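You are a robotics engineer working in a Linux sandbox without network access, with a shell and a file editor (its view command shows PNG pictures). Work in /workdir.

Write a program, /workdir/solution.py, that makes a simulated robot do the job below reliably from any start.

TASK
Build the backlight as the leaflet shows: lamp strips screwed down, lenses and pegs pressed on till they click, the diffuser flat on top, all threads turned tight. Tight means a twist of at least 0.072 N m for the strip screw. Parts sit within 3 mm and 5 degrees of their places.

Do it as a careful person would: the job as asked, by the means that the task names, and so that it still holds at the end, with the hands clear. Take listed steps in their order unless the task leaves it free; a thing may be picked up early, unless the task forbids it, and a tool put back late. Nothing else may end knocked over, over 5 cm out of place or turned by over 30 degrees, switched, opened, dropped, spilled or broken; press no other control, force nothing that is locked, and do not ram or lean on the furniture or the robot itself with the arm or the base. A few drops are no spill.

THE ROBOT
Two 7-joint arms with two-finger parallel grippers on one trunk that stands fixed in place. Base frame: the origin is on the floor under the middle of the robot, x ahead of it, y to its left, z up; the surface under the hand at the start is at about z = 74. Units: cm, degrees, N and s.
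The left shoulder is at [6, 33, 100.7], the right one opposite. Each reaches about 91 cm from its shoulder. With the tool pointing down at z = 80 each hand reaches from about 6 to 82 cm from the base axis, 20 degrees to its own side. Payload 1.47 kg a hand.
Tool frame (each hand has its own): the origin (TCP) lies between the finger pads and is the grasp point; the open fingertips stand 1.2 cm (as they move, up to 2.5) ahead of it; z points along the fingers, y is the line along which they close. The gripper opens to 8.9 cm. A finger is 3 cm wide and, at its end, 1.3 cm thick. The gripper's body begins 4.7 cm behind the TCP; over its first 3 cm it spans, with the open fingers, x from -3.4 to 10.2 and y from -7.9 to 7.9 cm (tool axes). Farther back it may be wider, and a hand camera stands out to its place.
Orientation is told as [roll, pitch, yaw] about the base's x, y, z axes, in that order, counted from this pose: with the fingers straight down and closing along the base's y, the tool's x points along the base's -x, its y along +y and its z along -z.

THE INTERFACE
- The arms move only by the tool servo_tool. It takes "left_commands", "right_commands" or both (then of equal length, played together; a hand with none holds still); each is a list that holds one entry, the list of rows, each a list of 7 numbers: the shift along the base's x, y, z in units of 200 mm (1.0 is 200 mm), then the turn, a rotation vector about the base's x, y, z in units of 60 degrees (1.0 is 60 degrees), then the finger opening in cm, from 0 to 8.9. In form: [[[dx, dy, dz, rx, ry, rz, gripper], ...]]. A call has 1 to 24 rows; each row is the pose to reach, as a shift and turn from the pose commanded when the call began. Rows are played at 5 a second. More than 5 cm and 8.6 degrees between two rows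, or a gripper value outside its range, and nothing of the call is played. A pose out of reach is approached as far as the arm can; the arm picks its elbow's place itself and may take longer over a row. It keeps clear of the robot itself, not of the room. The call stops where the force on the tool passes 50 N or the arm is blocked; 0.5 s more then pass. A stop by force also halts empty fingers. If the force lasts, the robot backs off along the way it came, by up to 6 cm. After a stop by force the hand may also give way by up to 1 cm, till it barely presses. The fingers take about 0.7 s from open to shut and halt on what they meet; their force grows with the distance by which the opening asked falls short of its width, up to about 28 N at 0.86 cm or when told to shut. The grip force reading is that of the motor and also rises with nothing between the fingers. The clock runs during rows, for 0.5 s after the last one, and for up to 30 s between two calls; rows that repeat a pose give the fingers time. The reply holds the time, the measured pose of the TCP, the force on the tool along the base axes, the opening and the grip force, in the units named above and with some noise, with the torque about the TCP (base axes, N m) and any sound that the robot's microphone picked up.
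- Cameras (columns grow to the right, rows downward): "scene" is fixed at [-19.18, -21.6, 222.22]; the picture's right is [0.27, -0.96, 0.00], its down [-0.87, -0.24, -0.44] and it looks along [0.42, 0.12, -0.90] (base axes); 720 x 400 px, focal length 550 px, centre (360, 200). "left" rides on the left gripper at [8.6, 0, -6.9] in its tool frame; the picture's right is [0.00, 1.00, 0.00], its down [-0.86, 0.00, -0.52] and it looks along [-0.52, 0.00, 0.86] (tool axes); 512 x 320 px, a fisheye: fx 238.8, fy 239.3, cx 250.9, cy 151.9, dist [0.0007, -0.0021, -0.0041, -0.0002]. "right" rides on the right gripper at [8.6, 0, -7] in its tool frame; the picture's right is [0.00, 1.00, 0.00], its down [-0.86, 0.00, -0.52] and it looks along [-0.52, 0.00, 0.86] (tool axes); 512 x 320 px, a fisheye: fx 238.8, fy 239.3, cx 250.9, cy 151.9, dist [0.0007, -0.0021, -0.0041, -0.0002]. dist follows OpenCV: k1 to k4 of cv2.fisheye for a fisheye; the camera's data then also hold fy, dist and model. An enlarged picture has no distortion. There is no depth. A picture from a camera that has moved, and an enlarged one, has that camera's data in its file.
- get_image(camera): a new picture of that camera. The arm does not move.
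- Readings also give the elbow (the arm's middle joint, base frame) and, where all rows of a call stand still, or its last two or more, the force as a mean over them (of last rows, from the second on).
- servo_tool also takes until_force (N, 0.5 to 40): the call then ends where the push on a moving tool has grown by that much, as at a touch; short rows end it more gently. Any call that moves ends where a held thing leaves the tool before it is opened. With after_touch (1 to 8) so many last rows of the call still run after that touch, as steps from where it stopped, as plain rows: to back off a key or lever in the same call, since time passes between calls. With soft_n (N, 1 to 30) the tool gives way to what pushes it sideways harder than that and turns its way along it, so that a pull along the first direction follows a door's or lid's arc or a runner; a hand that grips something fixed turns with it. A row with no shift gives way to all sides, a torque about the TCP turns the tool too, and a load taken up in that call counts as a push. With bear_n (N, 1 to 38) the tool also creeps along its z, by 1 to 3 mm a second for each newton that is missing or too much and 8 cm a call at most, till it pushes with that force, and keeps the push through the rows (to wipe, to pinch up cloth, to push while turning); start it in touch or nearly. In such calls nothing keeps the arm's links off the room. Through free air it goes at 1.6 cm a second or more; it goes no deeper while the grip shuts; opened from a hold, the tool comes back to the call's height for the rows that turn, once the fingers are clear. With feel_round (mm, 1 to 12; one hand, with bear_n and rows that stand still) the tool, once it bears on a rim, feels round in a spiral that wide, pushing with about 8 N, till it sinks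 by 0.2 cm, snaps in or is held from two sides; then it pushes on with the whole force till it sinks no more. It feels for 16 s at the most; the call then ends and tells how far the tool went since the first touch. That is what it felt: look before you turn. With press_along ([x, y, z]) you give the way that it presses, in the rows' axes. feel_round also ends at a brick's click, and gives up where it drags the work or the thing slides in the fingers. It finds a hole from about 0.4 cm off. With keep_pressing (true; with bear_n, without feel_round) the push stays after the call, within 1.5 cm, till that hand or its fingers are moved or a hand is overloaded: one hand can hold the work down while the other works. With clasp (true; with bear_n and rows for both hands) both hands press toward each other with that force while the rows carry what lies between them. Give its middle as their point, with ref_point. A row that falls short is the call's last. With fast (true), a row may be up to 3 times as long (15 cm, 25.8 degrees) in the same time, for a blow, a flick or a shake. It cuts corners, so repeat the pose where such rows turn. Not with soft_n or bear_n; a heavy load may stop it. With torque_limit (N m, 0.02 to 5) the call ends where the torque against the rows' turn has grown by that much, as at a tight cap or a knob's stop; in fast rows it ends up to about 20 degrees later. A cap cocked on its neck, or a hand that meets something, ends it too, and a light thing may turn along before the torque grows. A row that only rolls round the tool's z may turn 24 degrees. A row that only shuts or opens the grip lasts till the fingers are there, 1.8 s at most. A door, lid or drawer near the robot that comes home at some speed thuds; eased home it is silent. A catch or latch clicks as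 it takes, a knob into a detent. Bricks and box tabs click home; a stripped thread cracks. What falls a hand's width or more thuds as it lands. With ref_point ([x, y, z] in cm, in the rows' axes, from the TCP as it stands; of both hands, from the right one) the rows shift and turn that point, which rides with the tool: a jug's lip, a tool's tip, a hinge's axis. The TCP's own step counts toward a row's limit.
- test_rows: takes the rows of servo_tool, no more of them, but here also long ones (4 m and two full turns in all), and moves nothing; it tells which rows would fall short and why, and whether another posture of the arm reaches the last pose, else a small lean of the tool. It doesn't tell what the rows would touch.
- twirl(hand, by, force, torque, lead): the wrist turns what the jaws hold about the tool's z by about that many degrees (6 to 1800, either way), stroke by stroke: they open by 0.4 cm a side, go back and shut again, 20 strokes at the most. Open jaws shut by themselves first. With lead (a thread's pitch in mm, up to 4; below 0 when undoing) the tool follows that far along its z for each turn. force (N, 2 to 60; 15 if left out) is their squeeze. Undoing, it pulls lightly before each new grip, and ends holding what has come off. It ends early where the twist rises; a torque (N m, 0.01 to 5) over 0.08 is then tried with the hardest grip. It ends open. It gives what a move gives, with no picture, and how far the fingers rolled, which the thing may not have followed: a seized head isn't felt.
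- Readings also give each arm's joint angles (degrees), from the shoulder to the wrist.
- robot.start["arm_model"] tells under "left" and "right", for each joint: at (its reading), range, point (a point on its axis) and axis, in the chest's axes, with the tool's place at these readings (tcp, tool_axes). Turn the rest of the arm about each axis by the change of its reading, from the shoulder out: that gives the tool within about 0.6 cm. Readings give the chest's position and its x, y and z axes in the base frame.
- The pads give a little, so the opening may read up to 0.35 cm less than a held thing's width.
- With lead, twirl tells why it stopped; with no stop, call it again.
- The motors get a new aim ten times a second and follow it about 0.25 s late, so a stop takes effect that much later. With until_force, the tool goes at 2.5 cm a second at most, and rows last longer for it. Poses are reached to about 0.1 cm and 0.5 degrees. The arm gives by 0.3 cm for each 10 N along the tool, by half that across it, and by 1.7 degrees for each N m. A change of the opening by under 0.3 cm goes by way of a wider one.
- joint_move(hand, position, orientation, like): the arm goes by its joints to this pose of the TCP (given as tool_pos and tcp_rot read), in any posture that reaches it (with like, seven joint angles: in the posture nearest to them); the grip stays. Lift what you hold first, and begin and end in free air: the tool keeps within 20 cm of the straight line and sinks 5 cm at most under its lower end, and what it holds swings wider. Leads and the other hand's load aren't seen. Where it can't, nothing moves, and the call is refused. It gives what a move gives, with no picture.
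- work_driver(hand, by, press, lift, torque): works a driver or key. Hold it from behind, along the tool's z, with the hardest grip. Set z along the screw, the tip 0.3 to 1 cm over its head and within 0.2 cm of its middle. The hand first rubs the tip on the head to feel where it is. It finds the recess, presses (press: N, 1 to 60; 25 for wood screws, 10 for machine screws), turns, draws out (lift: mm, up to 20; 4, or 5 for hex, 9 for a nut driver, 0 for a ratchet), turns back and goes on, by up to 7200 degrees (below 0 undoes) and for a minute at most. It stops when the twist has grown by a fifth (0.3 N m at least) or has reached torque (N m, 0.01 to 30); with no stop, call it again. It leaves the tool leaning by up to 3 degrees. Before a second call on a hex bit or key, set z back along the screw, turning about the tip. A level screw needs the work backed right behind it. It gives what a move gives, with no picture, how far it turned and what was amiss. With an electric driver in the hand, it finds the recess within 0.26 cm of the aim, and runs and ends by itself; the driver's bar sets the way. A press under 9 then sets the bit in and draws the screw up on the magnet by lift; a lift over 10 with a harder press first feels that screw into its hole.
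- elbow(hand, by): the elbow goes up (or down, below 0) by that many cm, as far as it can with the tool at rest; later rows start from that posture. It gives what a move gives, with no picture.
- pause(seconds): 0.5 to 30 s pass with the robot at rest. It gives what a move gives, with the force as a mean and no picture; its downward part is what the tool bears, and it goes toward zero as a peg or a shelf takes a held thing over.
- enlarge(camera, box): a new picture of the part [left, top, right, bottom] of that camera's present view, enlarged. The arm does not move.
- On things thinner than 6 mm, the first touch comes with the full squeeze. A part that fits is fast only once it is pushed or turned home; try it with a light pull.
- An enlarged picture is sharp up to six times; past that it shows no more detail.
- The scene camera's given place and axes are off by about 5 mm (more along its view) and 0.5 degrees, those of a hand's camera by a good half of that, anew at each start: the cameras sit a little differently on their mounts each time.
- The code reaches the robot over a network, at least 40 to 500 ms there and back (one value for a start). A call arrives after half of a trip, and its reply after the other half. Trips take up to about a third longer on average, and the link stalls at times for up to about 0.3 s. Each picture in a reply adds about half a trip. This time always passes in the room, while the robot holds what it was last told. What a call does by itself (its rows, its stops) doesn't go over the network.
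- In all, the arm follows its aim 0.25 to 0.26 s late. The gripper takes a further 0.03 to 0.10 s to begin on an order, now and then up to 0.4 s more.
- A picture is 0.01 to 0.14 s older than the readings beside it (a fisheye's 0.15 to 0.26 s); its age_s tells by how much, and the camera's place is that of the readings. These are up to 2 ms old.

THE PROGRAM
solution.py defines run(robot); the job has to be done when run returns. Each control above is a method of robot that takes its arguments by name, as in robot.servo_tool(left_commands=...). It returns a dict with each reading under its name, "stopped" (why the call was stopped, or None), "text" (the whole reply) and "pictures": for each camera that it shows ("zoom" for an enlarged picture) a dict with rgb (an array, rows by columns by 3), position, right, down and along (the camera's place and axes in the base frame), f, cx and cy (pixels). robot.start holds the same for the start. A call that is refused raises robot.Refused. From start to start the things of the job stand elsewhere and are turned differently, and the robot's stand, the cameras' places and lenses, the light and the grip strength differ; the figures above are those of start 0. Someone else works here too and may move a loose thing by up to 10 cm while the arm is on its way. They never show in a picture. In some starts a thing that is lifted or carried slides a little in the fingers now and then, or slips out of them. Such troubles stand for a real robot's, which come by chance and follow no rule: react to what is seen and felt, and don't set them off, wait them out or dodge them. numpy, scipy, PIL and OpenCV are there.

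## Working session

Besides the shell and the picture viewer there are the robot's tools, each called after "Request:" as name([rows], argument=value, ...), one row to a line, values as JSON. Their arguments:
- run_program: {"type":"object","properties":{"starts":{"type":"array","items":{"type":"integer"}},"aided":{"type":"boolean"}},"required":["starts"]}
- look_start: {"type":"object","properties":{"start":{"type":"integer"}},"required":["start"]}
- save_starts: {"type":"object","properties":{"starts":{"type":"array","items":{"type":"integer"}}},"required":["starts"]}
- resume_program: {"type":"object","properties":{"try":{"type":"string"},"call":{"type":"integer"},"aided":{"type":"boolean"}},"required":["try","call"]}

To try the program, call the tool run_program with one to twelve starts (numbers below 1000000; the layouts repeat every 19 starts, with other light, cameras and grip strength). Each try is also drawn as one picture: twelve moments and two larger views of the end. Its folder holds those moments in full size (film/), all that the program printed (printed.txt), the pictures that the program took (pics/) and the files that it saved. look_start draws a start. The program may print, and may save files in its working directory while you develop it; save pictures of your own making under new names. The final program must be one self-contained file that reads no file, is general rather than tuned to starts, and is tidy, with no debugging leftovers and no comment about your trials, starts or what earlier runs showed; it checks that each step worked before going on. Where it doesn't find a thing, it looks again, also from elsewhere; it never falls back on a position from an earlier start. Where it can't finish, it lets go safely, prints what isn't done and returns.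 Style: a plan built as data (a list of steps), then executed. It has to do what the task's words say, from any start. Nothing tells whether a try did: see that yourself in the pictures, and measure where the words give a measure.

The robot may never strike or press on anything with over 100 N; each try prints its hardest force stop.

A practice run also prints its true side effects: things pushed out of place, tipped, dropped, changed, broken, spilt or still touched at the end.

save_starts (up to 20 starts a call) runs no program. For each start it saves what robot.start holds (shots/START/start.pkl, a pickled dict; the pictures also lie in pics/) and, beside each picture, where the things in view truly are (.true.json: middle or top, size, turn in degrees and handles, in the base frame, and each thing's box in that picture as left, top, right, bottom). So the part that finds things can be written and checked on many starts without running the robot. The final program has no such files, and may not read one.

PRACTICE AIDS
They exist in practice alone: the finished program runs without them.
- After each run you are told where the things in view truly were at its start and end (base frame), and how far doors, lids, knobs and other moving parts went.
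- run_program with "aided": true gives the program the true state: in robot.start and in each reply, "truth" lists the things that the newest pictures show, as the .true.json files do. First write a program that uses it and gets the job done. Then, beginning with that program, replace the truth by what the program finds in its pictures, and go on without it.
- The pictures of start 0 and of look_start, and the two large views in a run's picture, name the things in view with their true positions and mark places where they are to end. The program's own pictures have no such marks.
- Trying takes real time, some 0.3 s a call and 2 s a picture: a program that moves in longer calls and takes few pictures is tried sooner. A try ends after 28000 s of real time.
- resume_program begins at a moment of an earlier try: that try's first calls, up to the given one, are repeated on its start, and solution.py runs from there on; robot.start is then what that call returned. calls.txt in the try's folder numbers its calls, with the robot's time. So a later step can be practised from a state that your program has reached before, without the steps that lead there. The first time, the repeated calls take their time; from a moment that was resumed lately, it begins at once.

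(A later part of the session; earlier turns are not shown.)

Request:
run_program(starts=[97,98,103,105,107,113,95,99,104,106,108,109])

```text
start 97: the program ran to its end; ended at 2047 s after 1155 calls; force stops 0; side effects: none; picture: runs/045_start97/film.png
truly, at the start (base frame, cm): backlight pan middle [39.0, -15.4, 76.0], turned -95.0 degrees; diffuser plate middle [40.8, -48.0, 77.1], turned -180.0 degrees; lamp strip middle [39.8, 25.7, 76.1], turned 0.0 degrees; lamp strip middle [39.8, 22.3, 76.1], turned 0.0 degrees; strip screw middle [37.6, 12.1, 74.9], turned -92.0 degrees; lamp lens middle [34.6, 29.5, 74.4], turned 29.0 degrees; lamp lens middle [21.9, 2.2, 74.4], turned 93.0 degrees; lamp lens middle [56.7, 10.0, 74.4], turned 69.0 degrees; lamp lens middle [54.8, -6.3, 74.4], turned 103.0 degrees; lamp lens middle [23.2, -1.8, 74.4], turned -164.0 degrees; lamp lens middle [47.5, 31.0, 74.4], turned -47.0 degrees; lamp lens middle [48.0, 19.9, 74.8], turned -157.0 degrees; lamp lens middle [55.4, -19.2, 74.4], turned 132.0 degrees; support peg middle [57.5, 23.9, 75.4], turned -76.0 degrees; support peg middle [22.2, 21.9, 75.4], turned -60.0 degrees; support peg middle [57.8, 1.3, 75.4], turned -151.0 degrees
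truly, at the end (base frame, cm): backlight pan middle [39.2, -15.5, 76.0], turned -96.0 degrees; diffuser plate middle [39.2, -15.4, 77.3], turned -96.0 degrees; lamp strip middle [43.7, -16.0, 75.4], turned -96.0 degrees; lamp strip middle [34.7, -15.0, 75.4], turned -96.0 degrees; lamp lens middle [35.8, -5.1, 75.6], turned 24.0 degrees; lamp lens middle [43.3, -19.5, 75.6], turned 167.0 degrees; lamp lens middle [35.1, -11.4, 75.6], turned -27.0 degrees; lamp lens middle [42.7, -25.9, 75.6], turned 158.0 degrees; lamp lens middle [34.3, -18.6, 75.6], turned -109.0 degrees; lamp lens middle [44.8, -6.0, 75.6], turned 147.0 degrees; lamp lens middle [44.1, -12.4, 75.6], turned -162.0 degrees; lamp lens middle [33.6, -24.9, 75.6], turned 66.0 degrees; support peg middle [39.7, -11.0, 75.7], turned 163.0 degrees; diffuser rest middle [40.8, -48.0, 75.5], turned -90.0 degrees; yellow screen cloth middle [35.1, -74.9, 75.9]; dust blower middle [61.3, -53.5, 79.9], turned 90.0 degrees

start 98: the program ran to its end; ended at 2076 s after 1128 calls; force stops 0; side effects: none; picture: runs/045_start98/film.png
truly, at the start (base frame, cm): backlight pan middle [42.4, -9.8, 76.0], turned -89.0 degrees; diffuser plate middle [45.8, -43.0, 77.1], turned -180.0 degrees; lamp strip middle [44.8, 30.7, 76.1], turned 0.0 degrees; lamp strip middle [44.8, 27.3, 76.1], turned 0.0 degrees; lamp lens middle [47.8, 33.9, 74.4], turned -156.0 degrees; lamp lens middle [27.8, 31.7, 74.4], turned -126.0 degrees; lamp lens middle [27.7, 13.8, 74.4], turned 124.0 degrees; lamp lens middle [32.3, 22.3, 74.8], turned 16.0 degrees; lamp lens middle [27.6, -8.5, 74.4], turned -159.0 degrees; lamp lens middle [40.7, 24.8, 74.8], turned -90.0 degrees; lamp lens middle [62.1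, 18.6, 74.4], turned 152.0 degrees; lamp lens middle [31.4, 12.3, 74.8], turned 172.0 degrees; support peg middle [65.9, 22.1, 75.0], turned 143.0 degrees; support peg middle [59.7, 13.0, 75.8], turned -18.0 degrees; support peg middle [60.0, -6.7, 75.4], turned 149.0 degrees; support peg middle [27.2, 27.5, 75.4], turned -120.0 degrees
truly, at the end (base frame, cm): backlight pan middle [41.9, -9.2, 76.0], turned -90.0 degrees; diffuser plate middle [42.0, -9.1, 77.3], turned -90.0 degrees; lamp strip middle [46.4, -9.2, 75.4], turned -90.0 degrees; lamp strip middle [37.4, -9.2, 75.4], turned -90.0 degrees; lamp lens middle [46.4, 0.8, 75.6], turned 30.0 degrees; lamp lens middle [37.4, 0.8, 75.6], turned 146.0 degrees; lamp lens middle [37.4, -12.8, 75.6], turned -146.0 degrees; lamp lens middle [37.4, -5.6, 75.6], turned 77.0 degrees; lamp lens middle [37.4, -19.2, 75.6], turned -79.0 degrees; lamp lens middle [46.4, -5.6, 75.6], turned 73.0 degrees; lamp lens middle [46.4, -12.8, 75.6], turned 61.0 degrees; lamp lens middle [46.4, -19.2, 75.6], turned 171.0 degrees; support peg middle [41.9, -21.7, 75.8], turned 8.0 degrees; support peg middle [41.9, -4.7, 75.7], turned -150.0 degrees; support peg middle [42.0, -13.7, 75.8], turned -150.0 degrees; support peg middle [41.9, 3.3, 75.7], turned 149.0 degrees
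turn a screw tight: the right hand lost what it held
press a peg in: the left hand lost what it held

start 103: the program ran to its end; ended at 3464 s after 1530 calls; force stops 3, the hardest at 64 N; side effects: none; picture: runs/045_start103/film.png
truly, at the start (base frame, cm): backlight pan middle [37.3, -21.0, 76.0], turned -90.0 degrees; diffuser plate middle [39.6, -51.9, 77.1], turned -180.0 degrees; lamp strip middle [39.8, 20.7, 76.1], turned 0.0 degrees; lamp strip middle [39.8, 17.3, 76.1], turned 0.0 degrees; strip screw middle [24.6, 24.4, 74.5], turned -72.0 degrees; lamp lens middle [26.5, 3.2, 74.8], turned -118.0 degrees; lamp lens middle [30.4, 15.3, 74.8], turned 103.0 degrees; lamp lens middle [40.9, 8.8, 74.8], turned 66.0 degrees; lamp lens middle [56.4, -4.6, 74.4], turned -144.0 degrees; lamp lens middle [30.6, 27.3, 74.4], turned 143.0 degrees; lamp lens middle [57.7, 17.2, 74.4], turned -17.0 degrees; lamp lens middle [53.6, -28.8, 74.4], turned 26.0 degrees; lamp lens middle [51.7, -3.4, 74.4], turned -48.0 degrees; support peg middle [23.0, -5.5, 75.4], turned 63.0 degrees; support peg middle [56.2, -11.4, 75.4], turned -95.0 degrees; support peg middle [43.4, 24.5, 75.4], turned -18.0 degrees
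truly, at the end (base frame, cm): backlight pan middle [37.0, -21.0, 76.0], turned -91.0 degrees; diffuser plate middle [39.6, -51.9, 77.1], turned -180.0 degrees; lamp strip middle [41.6, -21.0, 75.4], turned -91.0 degrees; lamp strip middle [32.5, -20.9, 75.4], turned -91.0 degrees; strip screw middle [32.5, -20.9, 74.9], turned 119.0 degrees; lamp lens middle [32.6, -17.3, 75.6], turned -29.0 degrees; lamp lens middle [32.7, -10.9, 75.6], turned 172.0 degrees; lamp lens middle [41.6, -17.4, 75.6], turned 155.0 degrees; lamp lens middle [32.5, -24.5, 75.6], turned -145.0 degrees; lamp lens middle [30.6, 27.3, 74.4], turned 143.0 degrees; lamp lens middle [41.7, -11.0, 75.6], turned -107.0 degrees; lamp lens middle [41.5, -31.0, 75.6], turned 15.0 degrees; lamp lens middle [41.5, -24.6, 75.6], turned 61.0 degrees; support peg middle [23.0, -5.5, 75.4], turned 63.0 degrees; support peg middle [56.2, -11.4, 75.4], turned -95.0 degrees; support peg middle [43.4, 24.5, 75.4], turned -18.0 degrees
press a lens on: the fingers could not get round it
press a lens on: the fingers could not get round it
press a lens on: the fingers could not get round it
press a lens on: the fingers could not get round it
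press a lens on: stopped in row 11 (left hand): the force on the tool passed its limit at 50 N (the readings are from after the stop); the commanded pose is now the measured one
press a lens on: the fingers could not get round it
press a lens on: the fingers could not get round it
press a lens on: none could be taken upright
press a lens on: stopped in row 18 (right hand): the force on the tool passed its limit at 64 N (the readings are from after the stop); the commanded pose is now the measured one
press a lens on: stopped in row 22 (right hand): the force on the tool passed its limit at 62 N (the readings are from after the stop); the commanded pose is now the measured one
Not done: press a lens on
Not done: press a peg in
Not done: press a peg in
Not done: press a peg in
Not done: press a peg in
Not done: lay the diffuser on top
Not done: seat the diffuser between the guides

start 105: the program ran to its end; ended at 2573 s after 1089 calls; force stops 0; side effects: none; picture: runs/045_start105/film.png
truly, at the start (base frame, cm): backlight pan middle [38.2, -25.2, 76.0], turned -91.0 degrees; diffuser plate middle [42.4, -58.5, 77.1], turned 175.0 degrees; lamp strip middle [44.8, 15.7, 76.1], turned 0.0 degrees; lamp strip middle [44.8, 12.3, 76.1], turned 0.0 degrees; lamp lens middle [27.4, 15.1, 74.4], turned 75.0 degrees; lamp lens middle [57.6, 19.4, 74.4], turned 42.0 degrees; lamp lens middle [34.9, 21.1, 74.4], turned -131.0 degrees; lamp lens middle [61.6, -21.8, 74.4], turned -168.0 degrees; lamp lens middle [27.8, 11.2, 74.4], turned -21.0 degrees; lamp lens middle [53.4, 21.2, 74.4], turned 98.0 degrees; lamp lens middle [44.7, 20.1, 74.4], turned 172.0 degrees; lamp lens middle [61.9, -30.8, 74.4], turned 80.0 degrees; support peg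 middle [54.8, -15.1, 75.4], turned 143.0 degrees; support peg middle [29.9, 20.8, 75.4], turned 44.0 degrees; support peg middle [59.0, -3.9, 75.8], turned -84.0 degrees; cross screwdriver middle [44.8, -1.7, 75.9], turned 0.0 degrees
truly, at the end (base frame, cm): backlight pan middle [38.2, -24.7, 76.0], turned -93.0 degrees; diffuser plate middle [38.2, -24.6, 77.3], turned -93.0 degrees; lamp strip middle [42.7, -25.0, 75.4], turned -93.0 degrees; lamp strip middle [33.7, -24.5, 75.4], turned -93.0 degrees; lamp lens middle [42.5, -28.6, 75.6], turned -18.0 degrees; lamp lens middle [33.9, -20.9, 75.6], turned 38.0 degrees; lamp lens middle [34.3, -14.5, 75.6], turned -104.0 degrees; lamp lens middle [42.2, -35.0, 75.6], turned 120.0 degrees; lamp lens middle [33.5, -28.1, 75.6], turned -115.0 degrees; lamp lens middle [43.2, -15.0, 75.6], turned 5.0 degrees; lamp lens middle [42.9, -21.4, 75.6], turned 168.0 degrees; lamp lens middle [33.2, -34.5, 75.6], turned 17.0 degrees; support peg middle [38.0, -29.2, 75.7], turned 150.0 degrees; support peg middle [38.9, -12.2, 75.7], turned 32.0 degrees; support peg middle [38.5, -20.2, 75.7], turned -88.0 degrees; diffuser rest middle [42.4, -58.5, 75.5], turned -95.0 degrees
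turn a screw tight: test drop
while recovering: it does not come loose
turn a screw tight: it is not where it was seen
while recovering: it does not come loose

start 107: the program ran to its end; ended at 1211 s after 548 calls; force stops 0; side effects: none; picture: runs/045_start107/film.png
truly, at the start (base frame, cm): backlight pan middle [38.2, -15.7, 76.0], turned -87.0 degrees; diffuser plate middle [38.0, -47.1, 77.1], turned -180.0 degrees; lamp strip middle [39.8, 25.7, 76.1], turned 0.0 degrees; lamp strip middle [39.8, 22.3, 76.1], turned 0.0 degrees; strip screw middle [34.6, 12.1, 74.9], turned 6.0 degrees; lamp lens middle [33.7, 17.8, 74.8], turned -80.0 degrees; lamp lens middle [33.7, 30.0, 74.4], turned -111.0 degrees; lamp lens middle [28.6, 29.5, 74.4], turned -86.0 degrees; lamp lens middle [60.2, 12.2, 75.2], turned 180.0 degrees; lamp lens middle [27.3, 13.5, 74.8], turned 90.0 degrees; lamp lens middle [46.9, 30.7, 74.4], turned 59.0 degrees; lamp lens middle [56.6, -3.0, 74.4], turned 25.0 degrees; lamp lens middle [22.1, 14.1, 74.4], turned 11.0 degrees; support peg middle [30.3, 16.5, 75.8], turned 146.0 degrees; support peg middle [52.6, -16.4, 75.4], turned -80.0 degrees; support peg middle [60.4, 20.1, 75.8], turned -140.0 degrees
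truly, at the end (base frame, cm): backlight pan middle [38.2, -15.4, 76.0], turned -88.0 degrees; diffuser plate middle [38.0, -47.1, 77.1], turned -180.0 degrees; lamp strip middle [42.7, -15.3, 75.4], turned -88.0 degrees; lamp strip middle [33.7, -15.5, 75.4], turned -88.0 degrees; strip screw middle [33.7, -15.5, 74.9], turned -46.0 degrees; strip screw middle [42.7, -15.3, 74.9], turned -17.0 degrees; lamp lens middle [33.7, 17.8, 74.8], turned -80.0 degrees; lamp lens middle [33.7, 30.0, 74.4], turned -111.0 degrees; lamp lens middle [28.6, 29.5, 74.4], turned -86.0 degrees; lamp lens middle [60.2, 12.2, 75.2], turned 180.0 degrees; lamp lens middle [27.3, 13.5, 74.8], turned 90.0 degrees; lamp lens middle [46.9, 30.7, 74.4], turned 59.0 degrees; lamp lens middle [56.6, -3.0, 74.4], turned 25.0 degrees; lamp lens middle [22.1, 14.1, 74.4], turned 11.0 degrees; support peg middle [30.3, 16.5, 75.8], turned 146.0 degrees; support peg middle [52.6, -16.4, 75.4], turned -80.0 degrees
turn a screw tight: test drop
turn a screw tight: it was moved while the hand came
turn a screw tight: the left arm fell short
turn a screw tight: it was moved while the hand came
turn a screw tight: it was moved while the hand came
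turn a screw tight: it was moved while the hand came
turn a screw tight: the left arm fell short
turn a screw tight: the left arm fell short
turn a screw tight: the left arm fell short
turn a screw tight: the left arm fell short
Not done: turn a screw tight
Not done: turn a screw tight
Not done: put the screwdriver back
Not done: press a lens on
Not done: press a lens on
Not done: press a lens on
Not done: press a lens on
Not done: press a lens on
Not done: press a lens on
Not done: press a lens on
Not done: press a lens on
Not done: press a peg in
Not done: press a peg in
Not done: press a peg in
Not done: press a peg in
Not done: lay the diffuser on top
Not done: seat the diffuser between the guides

start 113: the program ran to its end; ended at 1897 s after 994 calls; force stops 0; side effects: none; picture: runs/045_start113/film.png
truly, at the start (base frame, cm): backlight pan middle [42.3, -6.0, 76.0], turned -90.0 degrees; diffuser plate middle [44.1, -38.9, 77.1], turned 174.0 degrees; lamp strip middle [44.8, 35.7, 76.1], turned 0.0 degrees; lamp strip middle [44.8, 32.3, 76.1], turned 0.0 degrees; lamp lens middle [59.0, 8.9, 74.4], turned -143.0 degrees; lamp lens middle [27.7, 20.7, 74.4], turned 173.0 degrees; lamp lens middle [56.9, 3.5, 74.4], turned -151.0 degrees; lamp lens middle [31.1, 22.4, 74.8], turned -89.0 degrees; lamp lens middle [28.2, 8.1, 74.4], turned -73.0 degrees; lamp lens middle [33.7, 39.5, 74.4], turned 142.0 degrees; lamp lens middle [60.2, 13.1, 74.4], turned -8.0 degrees; lamp lens middle [28.4, 1.8, 74.4], turned -84.0 degrees; support peg middle [62.0, 22.8, 75.4], turned -149.0 degrees; support peg middle [58.3, -4.3, 75.4], turned 9.0 degrees; support peg middle [63.2, 16.4, 75.4], turned 96.0 degrees; support peg middle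 [62.3, 34.6, 75.4], turned -171.0 degrees
truly, at the end (base frame, cm): backlight pan middle [42.4, -6.2, 76.0], turned -92.0 degrees; diffuser plate middle [42.3, -6.1, 77.3], turned -92.0 degrees; lamp strip middle [46.8, -6.3, 75.4], turned -92.0 degrees; lamp strip middle [37.9, -6.0, 75.4], turned -92.0 degrees; lamp lens middle [46.7, -9.9, 75.6], turned -154.0 degrees; lamp lens middle [46.9, -2.7, 75.6], turned 82.0 degrees; lamp lens middle [46.6, -16.3, 75.6], turned -151.0 degrees; lamp lens middle [38.2, 3.9, 75.6], turned -10.0 degrees; lamp lens middle [37.8, -9.6, 75.6], turned 6.0 degrees; lamp lens middle [47.1, 3.7, 75.6], turned -38.0 degrees; lamp lens middle [38.0, -2.4, 75.6], turned 171.0 degrees; lamp lens middle [37.6, -16.0, 75.6], turned 6.0 degrees; support peg middle [42.0, -18.7, 75.7], turned -11.0 degrees; yellow screen cloth middle [40.1, -64.9, 75.9]; diffuser rest middle [44.1, -38.9, 75.5], turned -96.0 degrees; lamp parts tray middle [44.8, 26.5, 74.8], turned -90.0 degrees

start 95: the program ran to its end; ended at 1634 s after 894 calls; force stops 0; side effects: none; picture: runs/045_start95/film.png
truly, at the start (base frame, cm): backlight pan middle [37.3, -11.0, 76.0], turned -90.0 degrees; diffuser plate middle [38.9, -43.9, 77.1], turned 172.0 degrees; lamp strip middle [39.8, 30.7, 76.1], turned 0.0 degrees; lamp strip middle [39.8, 27.3, 76.1], turned 0.0 degrees; strip screw middle [28.8, 34.3, 74.5], turned -133.0 degrees; strip screw middle [26.6, 12.7, 74.9], turned 28.0 degrees; lamp lens middle [49.5, 34.4, 74.4], turned 59.0 degrees; lamp lens middle [23.0, -7.0, 74.4], turned -157.0 degrees; lamp lens middle [43.4, 34.0, 74.4], turned -55.0 degrees; lamp lens middle [45.9, 9.3, 74.4], turned -82.0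 degrees; lamp lens middle [31.5, 23.8, 74.8], turned 164.0 degrees; lamp lens middle [22.7, 0.4, 74.4], turned 117.0 degrees; lamp lens middle [22.4, 18.4, 74.4], turned -49.0 degrees; lamp lens middle [54.0, -2.3, 74.4], turned 121.0 degrees; support peg middle [58.5, 6.6, 75.4], turned -50.0 degrees; support peg middle [56.8, 29.6, 75.4], turned 64.0 degrees
truly, at the end (base frame, cm): backlight pan middle [37.7, -10.7, 76.0], turned -93.0 degrees; diffuser plate middle [37.6, -10.5, 77.3], turned -93.0 degrees; lamp strip middle [42.2, -10.9, 75.4], turned -93.0 degrees; lamp strip middle [33.2, -10.4, 75.4], turned -93.0 degrees; strip screw middle [42.2, -10.9, 74.9], turned 179.0 degrees; strip screw middle [33.2, -10.4, 74.9], turned -25.0 degrees; lamp lens middle [42.8, -0.9, 75.6], turned -125.0 degrees; lamp lens middle [32.6, -20.4, 75.6], turned 109.0 degrees; lamp lens middle [33.7, -0.4, 75.6], turned -59.0 degrees; lamp lens middle [42.0, -14.5, 75.6], turned -132.0 degrees; lamp lens middle [42.4, -7.3, 75.6], turned -169.0 degrees; lamp lens middle [32.9, -14.0, 75.6], turned 53.0 degrees; lamp lens middle [33.4, -6.8, 75.6], turned -143.0 degrees; lamp lens middle [41.6, -20.9, 75.6], turned 119.0 degrees; support peg middle [37.4, -15.1, 75.8], turned -143.0 degrees; support peg middle [38.4, 1.8, 75.7], turned -29.0 degrees
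turn a screw tight: test drop

start 99: the program ran to its end; ended at 1658 s after 890 calls; force stops 0; side effects: none; picture: runs/045_start99/film.png
truly, at the start (base frame, cm): backlight pan middle [42.3, -6.0, 76.0], turned -90.0 degrees; diffuser plate middle [45.0, -39.0, 77.1], turned -180.0 degrees; lamp strip middle [44.8, 35.7, 76.1], turned 0.0 degrees; lamp strip middle [44.8, 32.3, 76.1], turned 0.0 degrees; lamp lens middle [57.6, 30.3, 74.8], turned 156.0 degrees; lamp lens middle [27.9, 3.4, 74.4], turned 29.0 degrees; lamp lens middle [43.6, 23.0, 74.8], turned 2.0 degrees; lamp lens middle [35.8, 27.7, 74.8], turned 19.0 degrees; lamp lens middle [59.5, 5.4, 74.4], turned -29.0 degrees; lamp lens middle [43.8, 27.1, 74.8], turned 162.0 degrees; lamp lens middle [40.3, 23.5, 74.8], turned 90.0 degrees; lamp lens middle [41.2, 40.8, 74.4], turned -108.0 degrees; support peg middle [60.0, 15.4, 76.2], turned -9.0 degrees; support peg middle [62.8, 29.3, 75.4], turned 51.0 degrees; support peg middle [30.4, 16.8, 75.8], turned 127.0 degrees; support peg middle [56.9, 9.4, 75.4], turned 91.0 degrees
truly, at the end (base frame, cm): backlight pan middle [41.9, -5.9, 76.0], turned -91.0 degrees; diffuser plate middle [41.8, -5.8, 77.3], turned -91.0 degrees; lamp strip middle [37.4, -5.8, 75.4], turned -91.0 degrees; lamp strip middle [46.4, -5.9, 75.4], turned -91.0 degrees; lamp lens middle [37.5, 4.2, 75.6], turned 155.0 degrees; lamp lens middle [37.3, -15.8, 75.6], turned 109.0 degrees; lamp lens middle [37.3, -9.4, 75.6], turned 21.0 degrees; lamp lens middle [46.4, -2.3, 75.6], turned 57.0 degrees; lamp lens middle [46.3, -15.9, 75.7], turned -11.0 degrees; lamp lens middle [37.4, -2.2, 75.6], turned 171.0 degrees; lamp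 lens middle [46.3, -9.5, 75.6], turned 9.0 degrees; lamp lens middle [46.5, 4.1, 75.6], turned 51.0 degrees; support peg middle [41.9, -10.4, 75.7], turned -10.0 degrees; support peg middle [42.1, 6.6, 75.7], turned -40.0 degrees; support peg middle [42.0, -1.4, 75.7], turned -174.0 degrees; support peg middle [41.8, -18.4, 75.7], turned 89.0 degrees
turn a screw tight: test drop

start 104: the program ran to its end; ended at 2951 s after 1384 calls; force stops 0; side effects: none; picture: runs/045_start104/film.png
truly, at the start (base frame, cm): backlight pan middle [46.4, -15.3, 76.0], turned -90.0 degrees; diffuser plate middle [46.9, -48.9, 77.1], turned 177.0 degrees; lamp strip middle [49.8, 25.7, 76.1], turned 0.0 degrees; lamp strip middle [49.8, 22.3, 76.1], turned 0.0 degrees; strip screw middle [50.5, 15.5, 74.9], turned 169.0 degrees; lamp lens middle [37.1, 11.0, 74.8], turned 107.0 degrees; lamp lens middle [62.7, -14.7, 74.4], turned -155.0 degrees; lamp lens middle [48.9, 19.9, 74.8], turned 110.0 degrees; lamp lens middle [39.9, 30.1, 74.4], turned 3.0 degrees; lamp lens middle [32.4, 0.0, 74.4], turned -23.0 degrees; lamp lens middle [32.2, 13.0, 74.4], turned -35.0 degrees; lamp lens middle [37.4, 20.1, 74.8], turned -18.0 degrees; lamp lens middle [50.1, 29.6, 74.4], turned 140.0 degrees; support peg middle [63.0, 6.9, 75.8], turned -18.0 degrees; support peg middle [58.4, 29.5, 75.4], turned 34.0 degrees; support peg middle [65.7, 5.7, 76.2], turned 89.0 degrees
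truly, at the end (base frame, cm): backlight pan middle [46.4, -15.0, 76.0], turned -90.0 degrees; diffuser plate middle [46.3, -14.9, 77.3], turned -90.0 degrees; lamp strip middle [50.9, -15.0, 75.4], turned -90.0 degrees; lamp strip middle [41.9, -15.0, 75.4], turned -90.0 degrees; lamp lens middle [41.9, -18.6, 75.6], turned -164.0 degrees; lamp lens middle [41.9, -25.0, 75.6], turned -145.0 degrees; lamp lens middle [41.9, -11.4, 75.6], turned 110.0 degrees; lamp lens middle [50.9, -5.0, 75.6], turned -164.0 degrees; lamp lens middle [50.9, -25.0, 75.6], turned -112.0 degrees; lamp lens middle [50.9, -18.6, 75.6], turned -124.0 degrees; lamp lens middle [50.9, -11.4, 75.6], turned 2.0 degrees; lamp lens middle [41.9, -5.0, 75.6], turned 140.0 degrees; support peg middle [46.4, -2.5, 75.7], turned -108.0 degrees; support peg middle [46.4, -27.5, 75.7], turned 61.0 degrees; support peg middle [46.4, -10.5, 75.7], turned -55.0 degrees; support peg middle [46.4, -19.5, 75.7], turned -153.0 degrees
start a screw by hand: the right hand lost what it held
turn a screw tight: test drop
turn a screw tight: the fingers met something
turn a screw tight: the fingers met something
turn a screw tight: it does not get tight

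start 106: the program ran to its end; ended at 1775 s after 931 calls; force stops 0; side effects: none; picture: runs/045_start106/film.png
truly, at the start (base frame, cm): backlight pan middle [42.3, -26.0, 76.0], turned -90.0 degrees; diffuser plate middle [43.9, -58.7, 77.1], turned -175.0 degrees; lamp strip middle [44.8, 15.7, 76.1], turned 0.0 degrees; lamp strip middle [44.8, 12.3, 76.1], turned 0.0 degrees; strip screw middle [29.0, 0.2, 75.3], turned 65.0 degrees; lamp lens middle [58.9, -9.3, 74.4], turned 130.0 degrees; lamp lens middle [35.6, 20.1, 74.4], turned -150.0 degrees; lamp lens middle [62.5, 12.3, 74.4], turned 0.0 degrees; lamp lens middle [49.6, 20.4, 74.4], turned -8.0 degrees; lamp lens middle [62.0, -5.0, 74.4], turned -39.0 degrees; lamp lens middle [28.1, -13.3, 74.4], turned 103.0 degrees; lamp lens middle [31.8, 6.1, 74.8], turned -123.0 degrees; lamp lens middle [46.0, 3.5, 74.8], turned -50.0 degrees; support peg middle [28.1, -18.4, 75.4], turned 25.0 degrees; support peg middle [57.8, -1.0, 75.8], turned -50.0 degrees; support peg middle [65.0, 1.8, 75.7], turned 24.0 degrees
truly, at the end (base frame, cm): backlight pan middle [42.3, -26.1, 76.0], turned -91.0 degrees; diffuser plate middle [42.3, -26.0, 77.3], turned -91.0 degrees; lamp strip middle [37.8, -26.0, 75.4], turned -91.0 degrees; lamp strip middle [46.8, -26.1, 75.4], turned -91.0 degrees; strip screw middle [46.8, -26.1, 74.9], turned -157.0 degrees; lamp lens middle [46.6, -36.1, 75.6], turned -40.0 degrees; lamp lens middle [37.9, -16.0, 75.6], turned -150.0 degrees; lamp lens middle [46.8, -22.5, 75.6], turned -91.0 degrees; lamp lens middle [46.9, -16.1, 75.6], turned -178.0 degrees; lamp lens middle [37.7, -29.6, 75.6], turned -109.0 degrees; lamp lens middle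 [37.6, -36.0, 75.6], turned -157.0 degrees; lamp lens middle [37.8, -22.4, 75.6], turned -43.0 degrees; lamp lens middle [46.7, -29.7, 75.6], turned 39.0 degrees; support peg middle [42.1, -38.6, 75.7], turned 125.0 degrees; support peg middle [42.2, -30.6, 75.7], turned 50.0 degrees; support peg middle [42.3, -21.6, 75.7], turned -31.0 degrees
lay a lamp strip on its pins: the right hand lost what it held

start 108: the program ran to its end; ended at 1983 s after 983 calls; force stops 0; side effects: none; picture: runs/045_start108/film.png
truly, at the start (base frame, cm): backlight pan middle [42.3, -21.0, 76.0], turned -90.0 degrees; diffuser plate middle [44.3, -52.9, 77.1], turned 177.0 degrees; lamp strip middle [44.8, 20.7, 76.1], turned 0.0 degrees; lamp strip middle [44.8, 17.3, 76.1], turned 0.0 degrees; strip screw middle [38.0, 26.3, 74.5], turned 100.0 degrees; lamp lens middle [32.5, 7.8, 74.8], turned -40.0 degrees; lamp lens middle [31.3, 2.3, 74.8], turned 123.0 degrees; lamp lens middle [49.7, 25.7, 74.4], turned -73.0 degrees; lamp lens middle [43.8, 8.4, 74.8], turned -105.0 degrees; lamp lens middle [27.4, -0.6, 74.4], turned -168.0 degrees; lamp lens middle [30.7, 13.1, 74.8], turned -154.0 degrees; lamp lens middle [63.6, -4.8, 74.4], turned 158.0 degrees; lamp lens middle [59.8, -21.4, 74.4], turned 103.0 degrees; support peg middle [27.0, 3.9, 75.4], turned 88.0 degrees; support peg middle [43.3, 24.6, 75.4], turned 24.0 degrees; support peg middle [27.3, -17.9, 75.4], turned -24.0 degrees
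truly, at the end (base frame, cm): backlight pan middle [42.6, -20.4, 76.0], turned -90.0 degrees; diffuser plate middle [42.5, -20.2, 77.3], turned -90.0 degrees; lamp strip middle [47.1, -20.3, 75.4], turned -90.0 degrees; lamp strip middle [38.1, -20.3, 75.4], turned -90.0 degrees; strip screw middle [47.1, -20.4, 74.9], turned -32.0 degrees; lamp lens middle [38.1, -16.7, 75.6], turned -1.0 degrees; lamp lens middle [47.1, -23.9, 75.6], turned 123.0 degrees; lamp lens middle [47.1, -10.3, 75.6], turned 117.0 degrees; lamp lens middle [47.1, -16.7, 75.6], turned -106.0 degrees; lamp lens middle [38.1, -23.9, 75.6], turned 73.0 degrees; lamp lens middle [38.1, -10.3, 75.6], turned -64.0 degrees; lamp lens middle [47.0, -30.3, 75.6], turned -113.0 degrees; lamp lens middle [38.0, -30.3, 75.6], turned -47.0 degrees; support peg middle [42.6, -15.9, 75.7], turned 177.0 degrees; support peg middle [42.6, -7.9, 75.7], turned -155.0 degrees; support peg middle [42.5, -32.9, 75.7], turned -94.0 degrees
turn a screw tight: test drop
press a lens on: it did not click

start 109: the program ran to its end; ended at 2525 s after 1155 calls; force stops 0; side effects: none; picture: runs/045_start109/film.png
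truly, at the start (base frame, cm): backlight pan middle [40.2, -22.0, 76.0], turned -86.0 degrees; diffuser plate middle [45.8, -53.0, 77.1], turned -180.0 degrees; lamp strip middle [44.8, 20.7, 76.1], turned 0.0 degrees; lamp strip middle [44.8, 17.3, 76.1], turned 0.0 degrees; strip screw middle [41.9, 26.3, 74.5], turned -164.0 degrees; lamp lens middle [45.6, 25.3, 74.4], turned -122.0 degrees; lamp lens middle [37.3, 24.6, 74.4], turned -166.0 degrees; lamp lens middle [44.9, 14.3, 74.8], turned -25.0 degrees; lamp lens middle [56.5, -3.5, 74.4], turned 122.0 degrees; lamp lens middle [32.9, 13.7, 74.8], turned -133.0 degrees; lamp lens middle [58.8, 23.7, 74.4], turned -101.0 degrees; lamp lens middle [46.3, 8.4, 74.8], turned 8.0 degrees; lamp lens middle [32.3, 1.4, 74.8], turned -101.0 degrees; support peg middle [62.4, 13.2, 74.6], turned 89.0 degrees; support peg middle [55.9, -23.9, 75.4], turned 0.0 degrees; support peg middle [59.8, -19.3, 75.4], turned 170.0 degrees
truly, at the end (base frame, cm): backlight pan middle [39.7, -21.9, 76.0], turned -88.0 degrees; diffuser plate middle [39.6, -21.8, 77.3], turned -88.0 degrees; lamp strip middle [44.2, -21.7, 75.4], turned -88.0 degrees; lamp strip middle [35.2, -22.1, 75.4], turned -88.0 degrees; lamp lens middle [43.8, -11.7, 75.6], turned 70.0 degrees; lamp lens middle [34.8, -12.1, 75.6], turned -166.0 degrees; lamp lens middle [35.0, -18.5, 75.6], turned -93.0 degrees; lamp lens middle [35.6, -32.1, 75.6], turned 64.0 degrees; lamp lens middle [44.3, -25.3, 75.6], turned -111.0 degrees; lamp lens middle [44.0, -18.1, 75.6], turned -99.0 degrees; lamp lens middle [35.3, -25.7, 75.6], turned -79.0 degrees; lamp lens middle [44.6, -31.7, 75.6], turned -11.0 degrees; support peg middle [40.2, -34.4, 75.7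], turned -57.0 degrees; support peg middle [39.9, -26.4, 75.7], turned 13.0 degrees; support peg middle [39.5, -17.4, 75.7], turned 123.0 degrees; support peg middle [39.2, -9.4, 75.7], turned 29.0 degrees
turn a screw tight: test drop
while recovering: it does not come loose
turn a screw tight: it was not found
while recovering: it does not come loose
```

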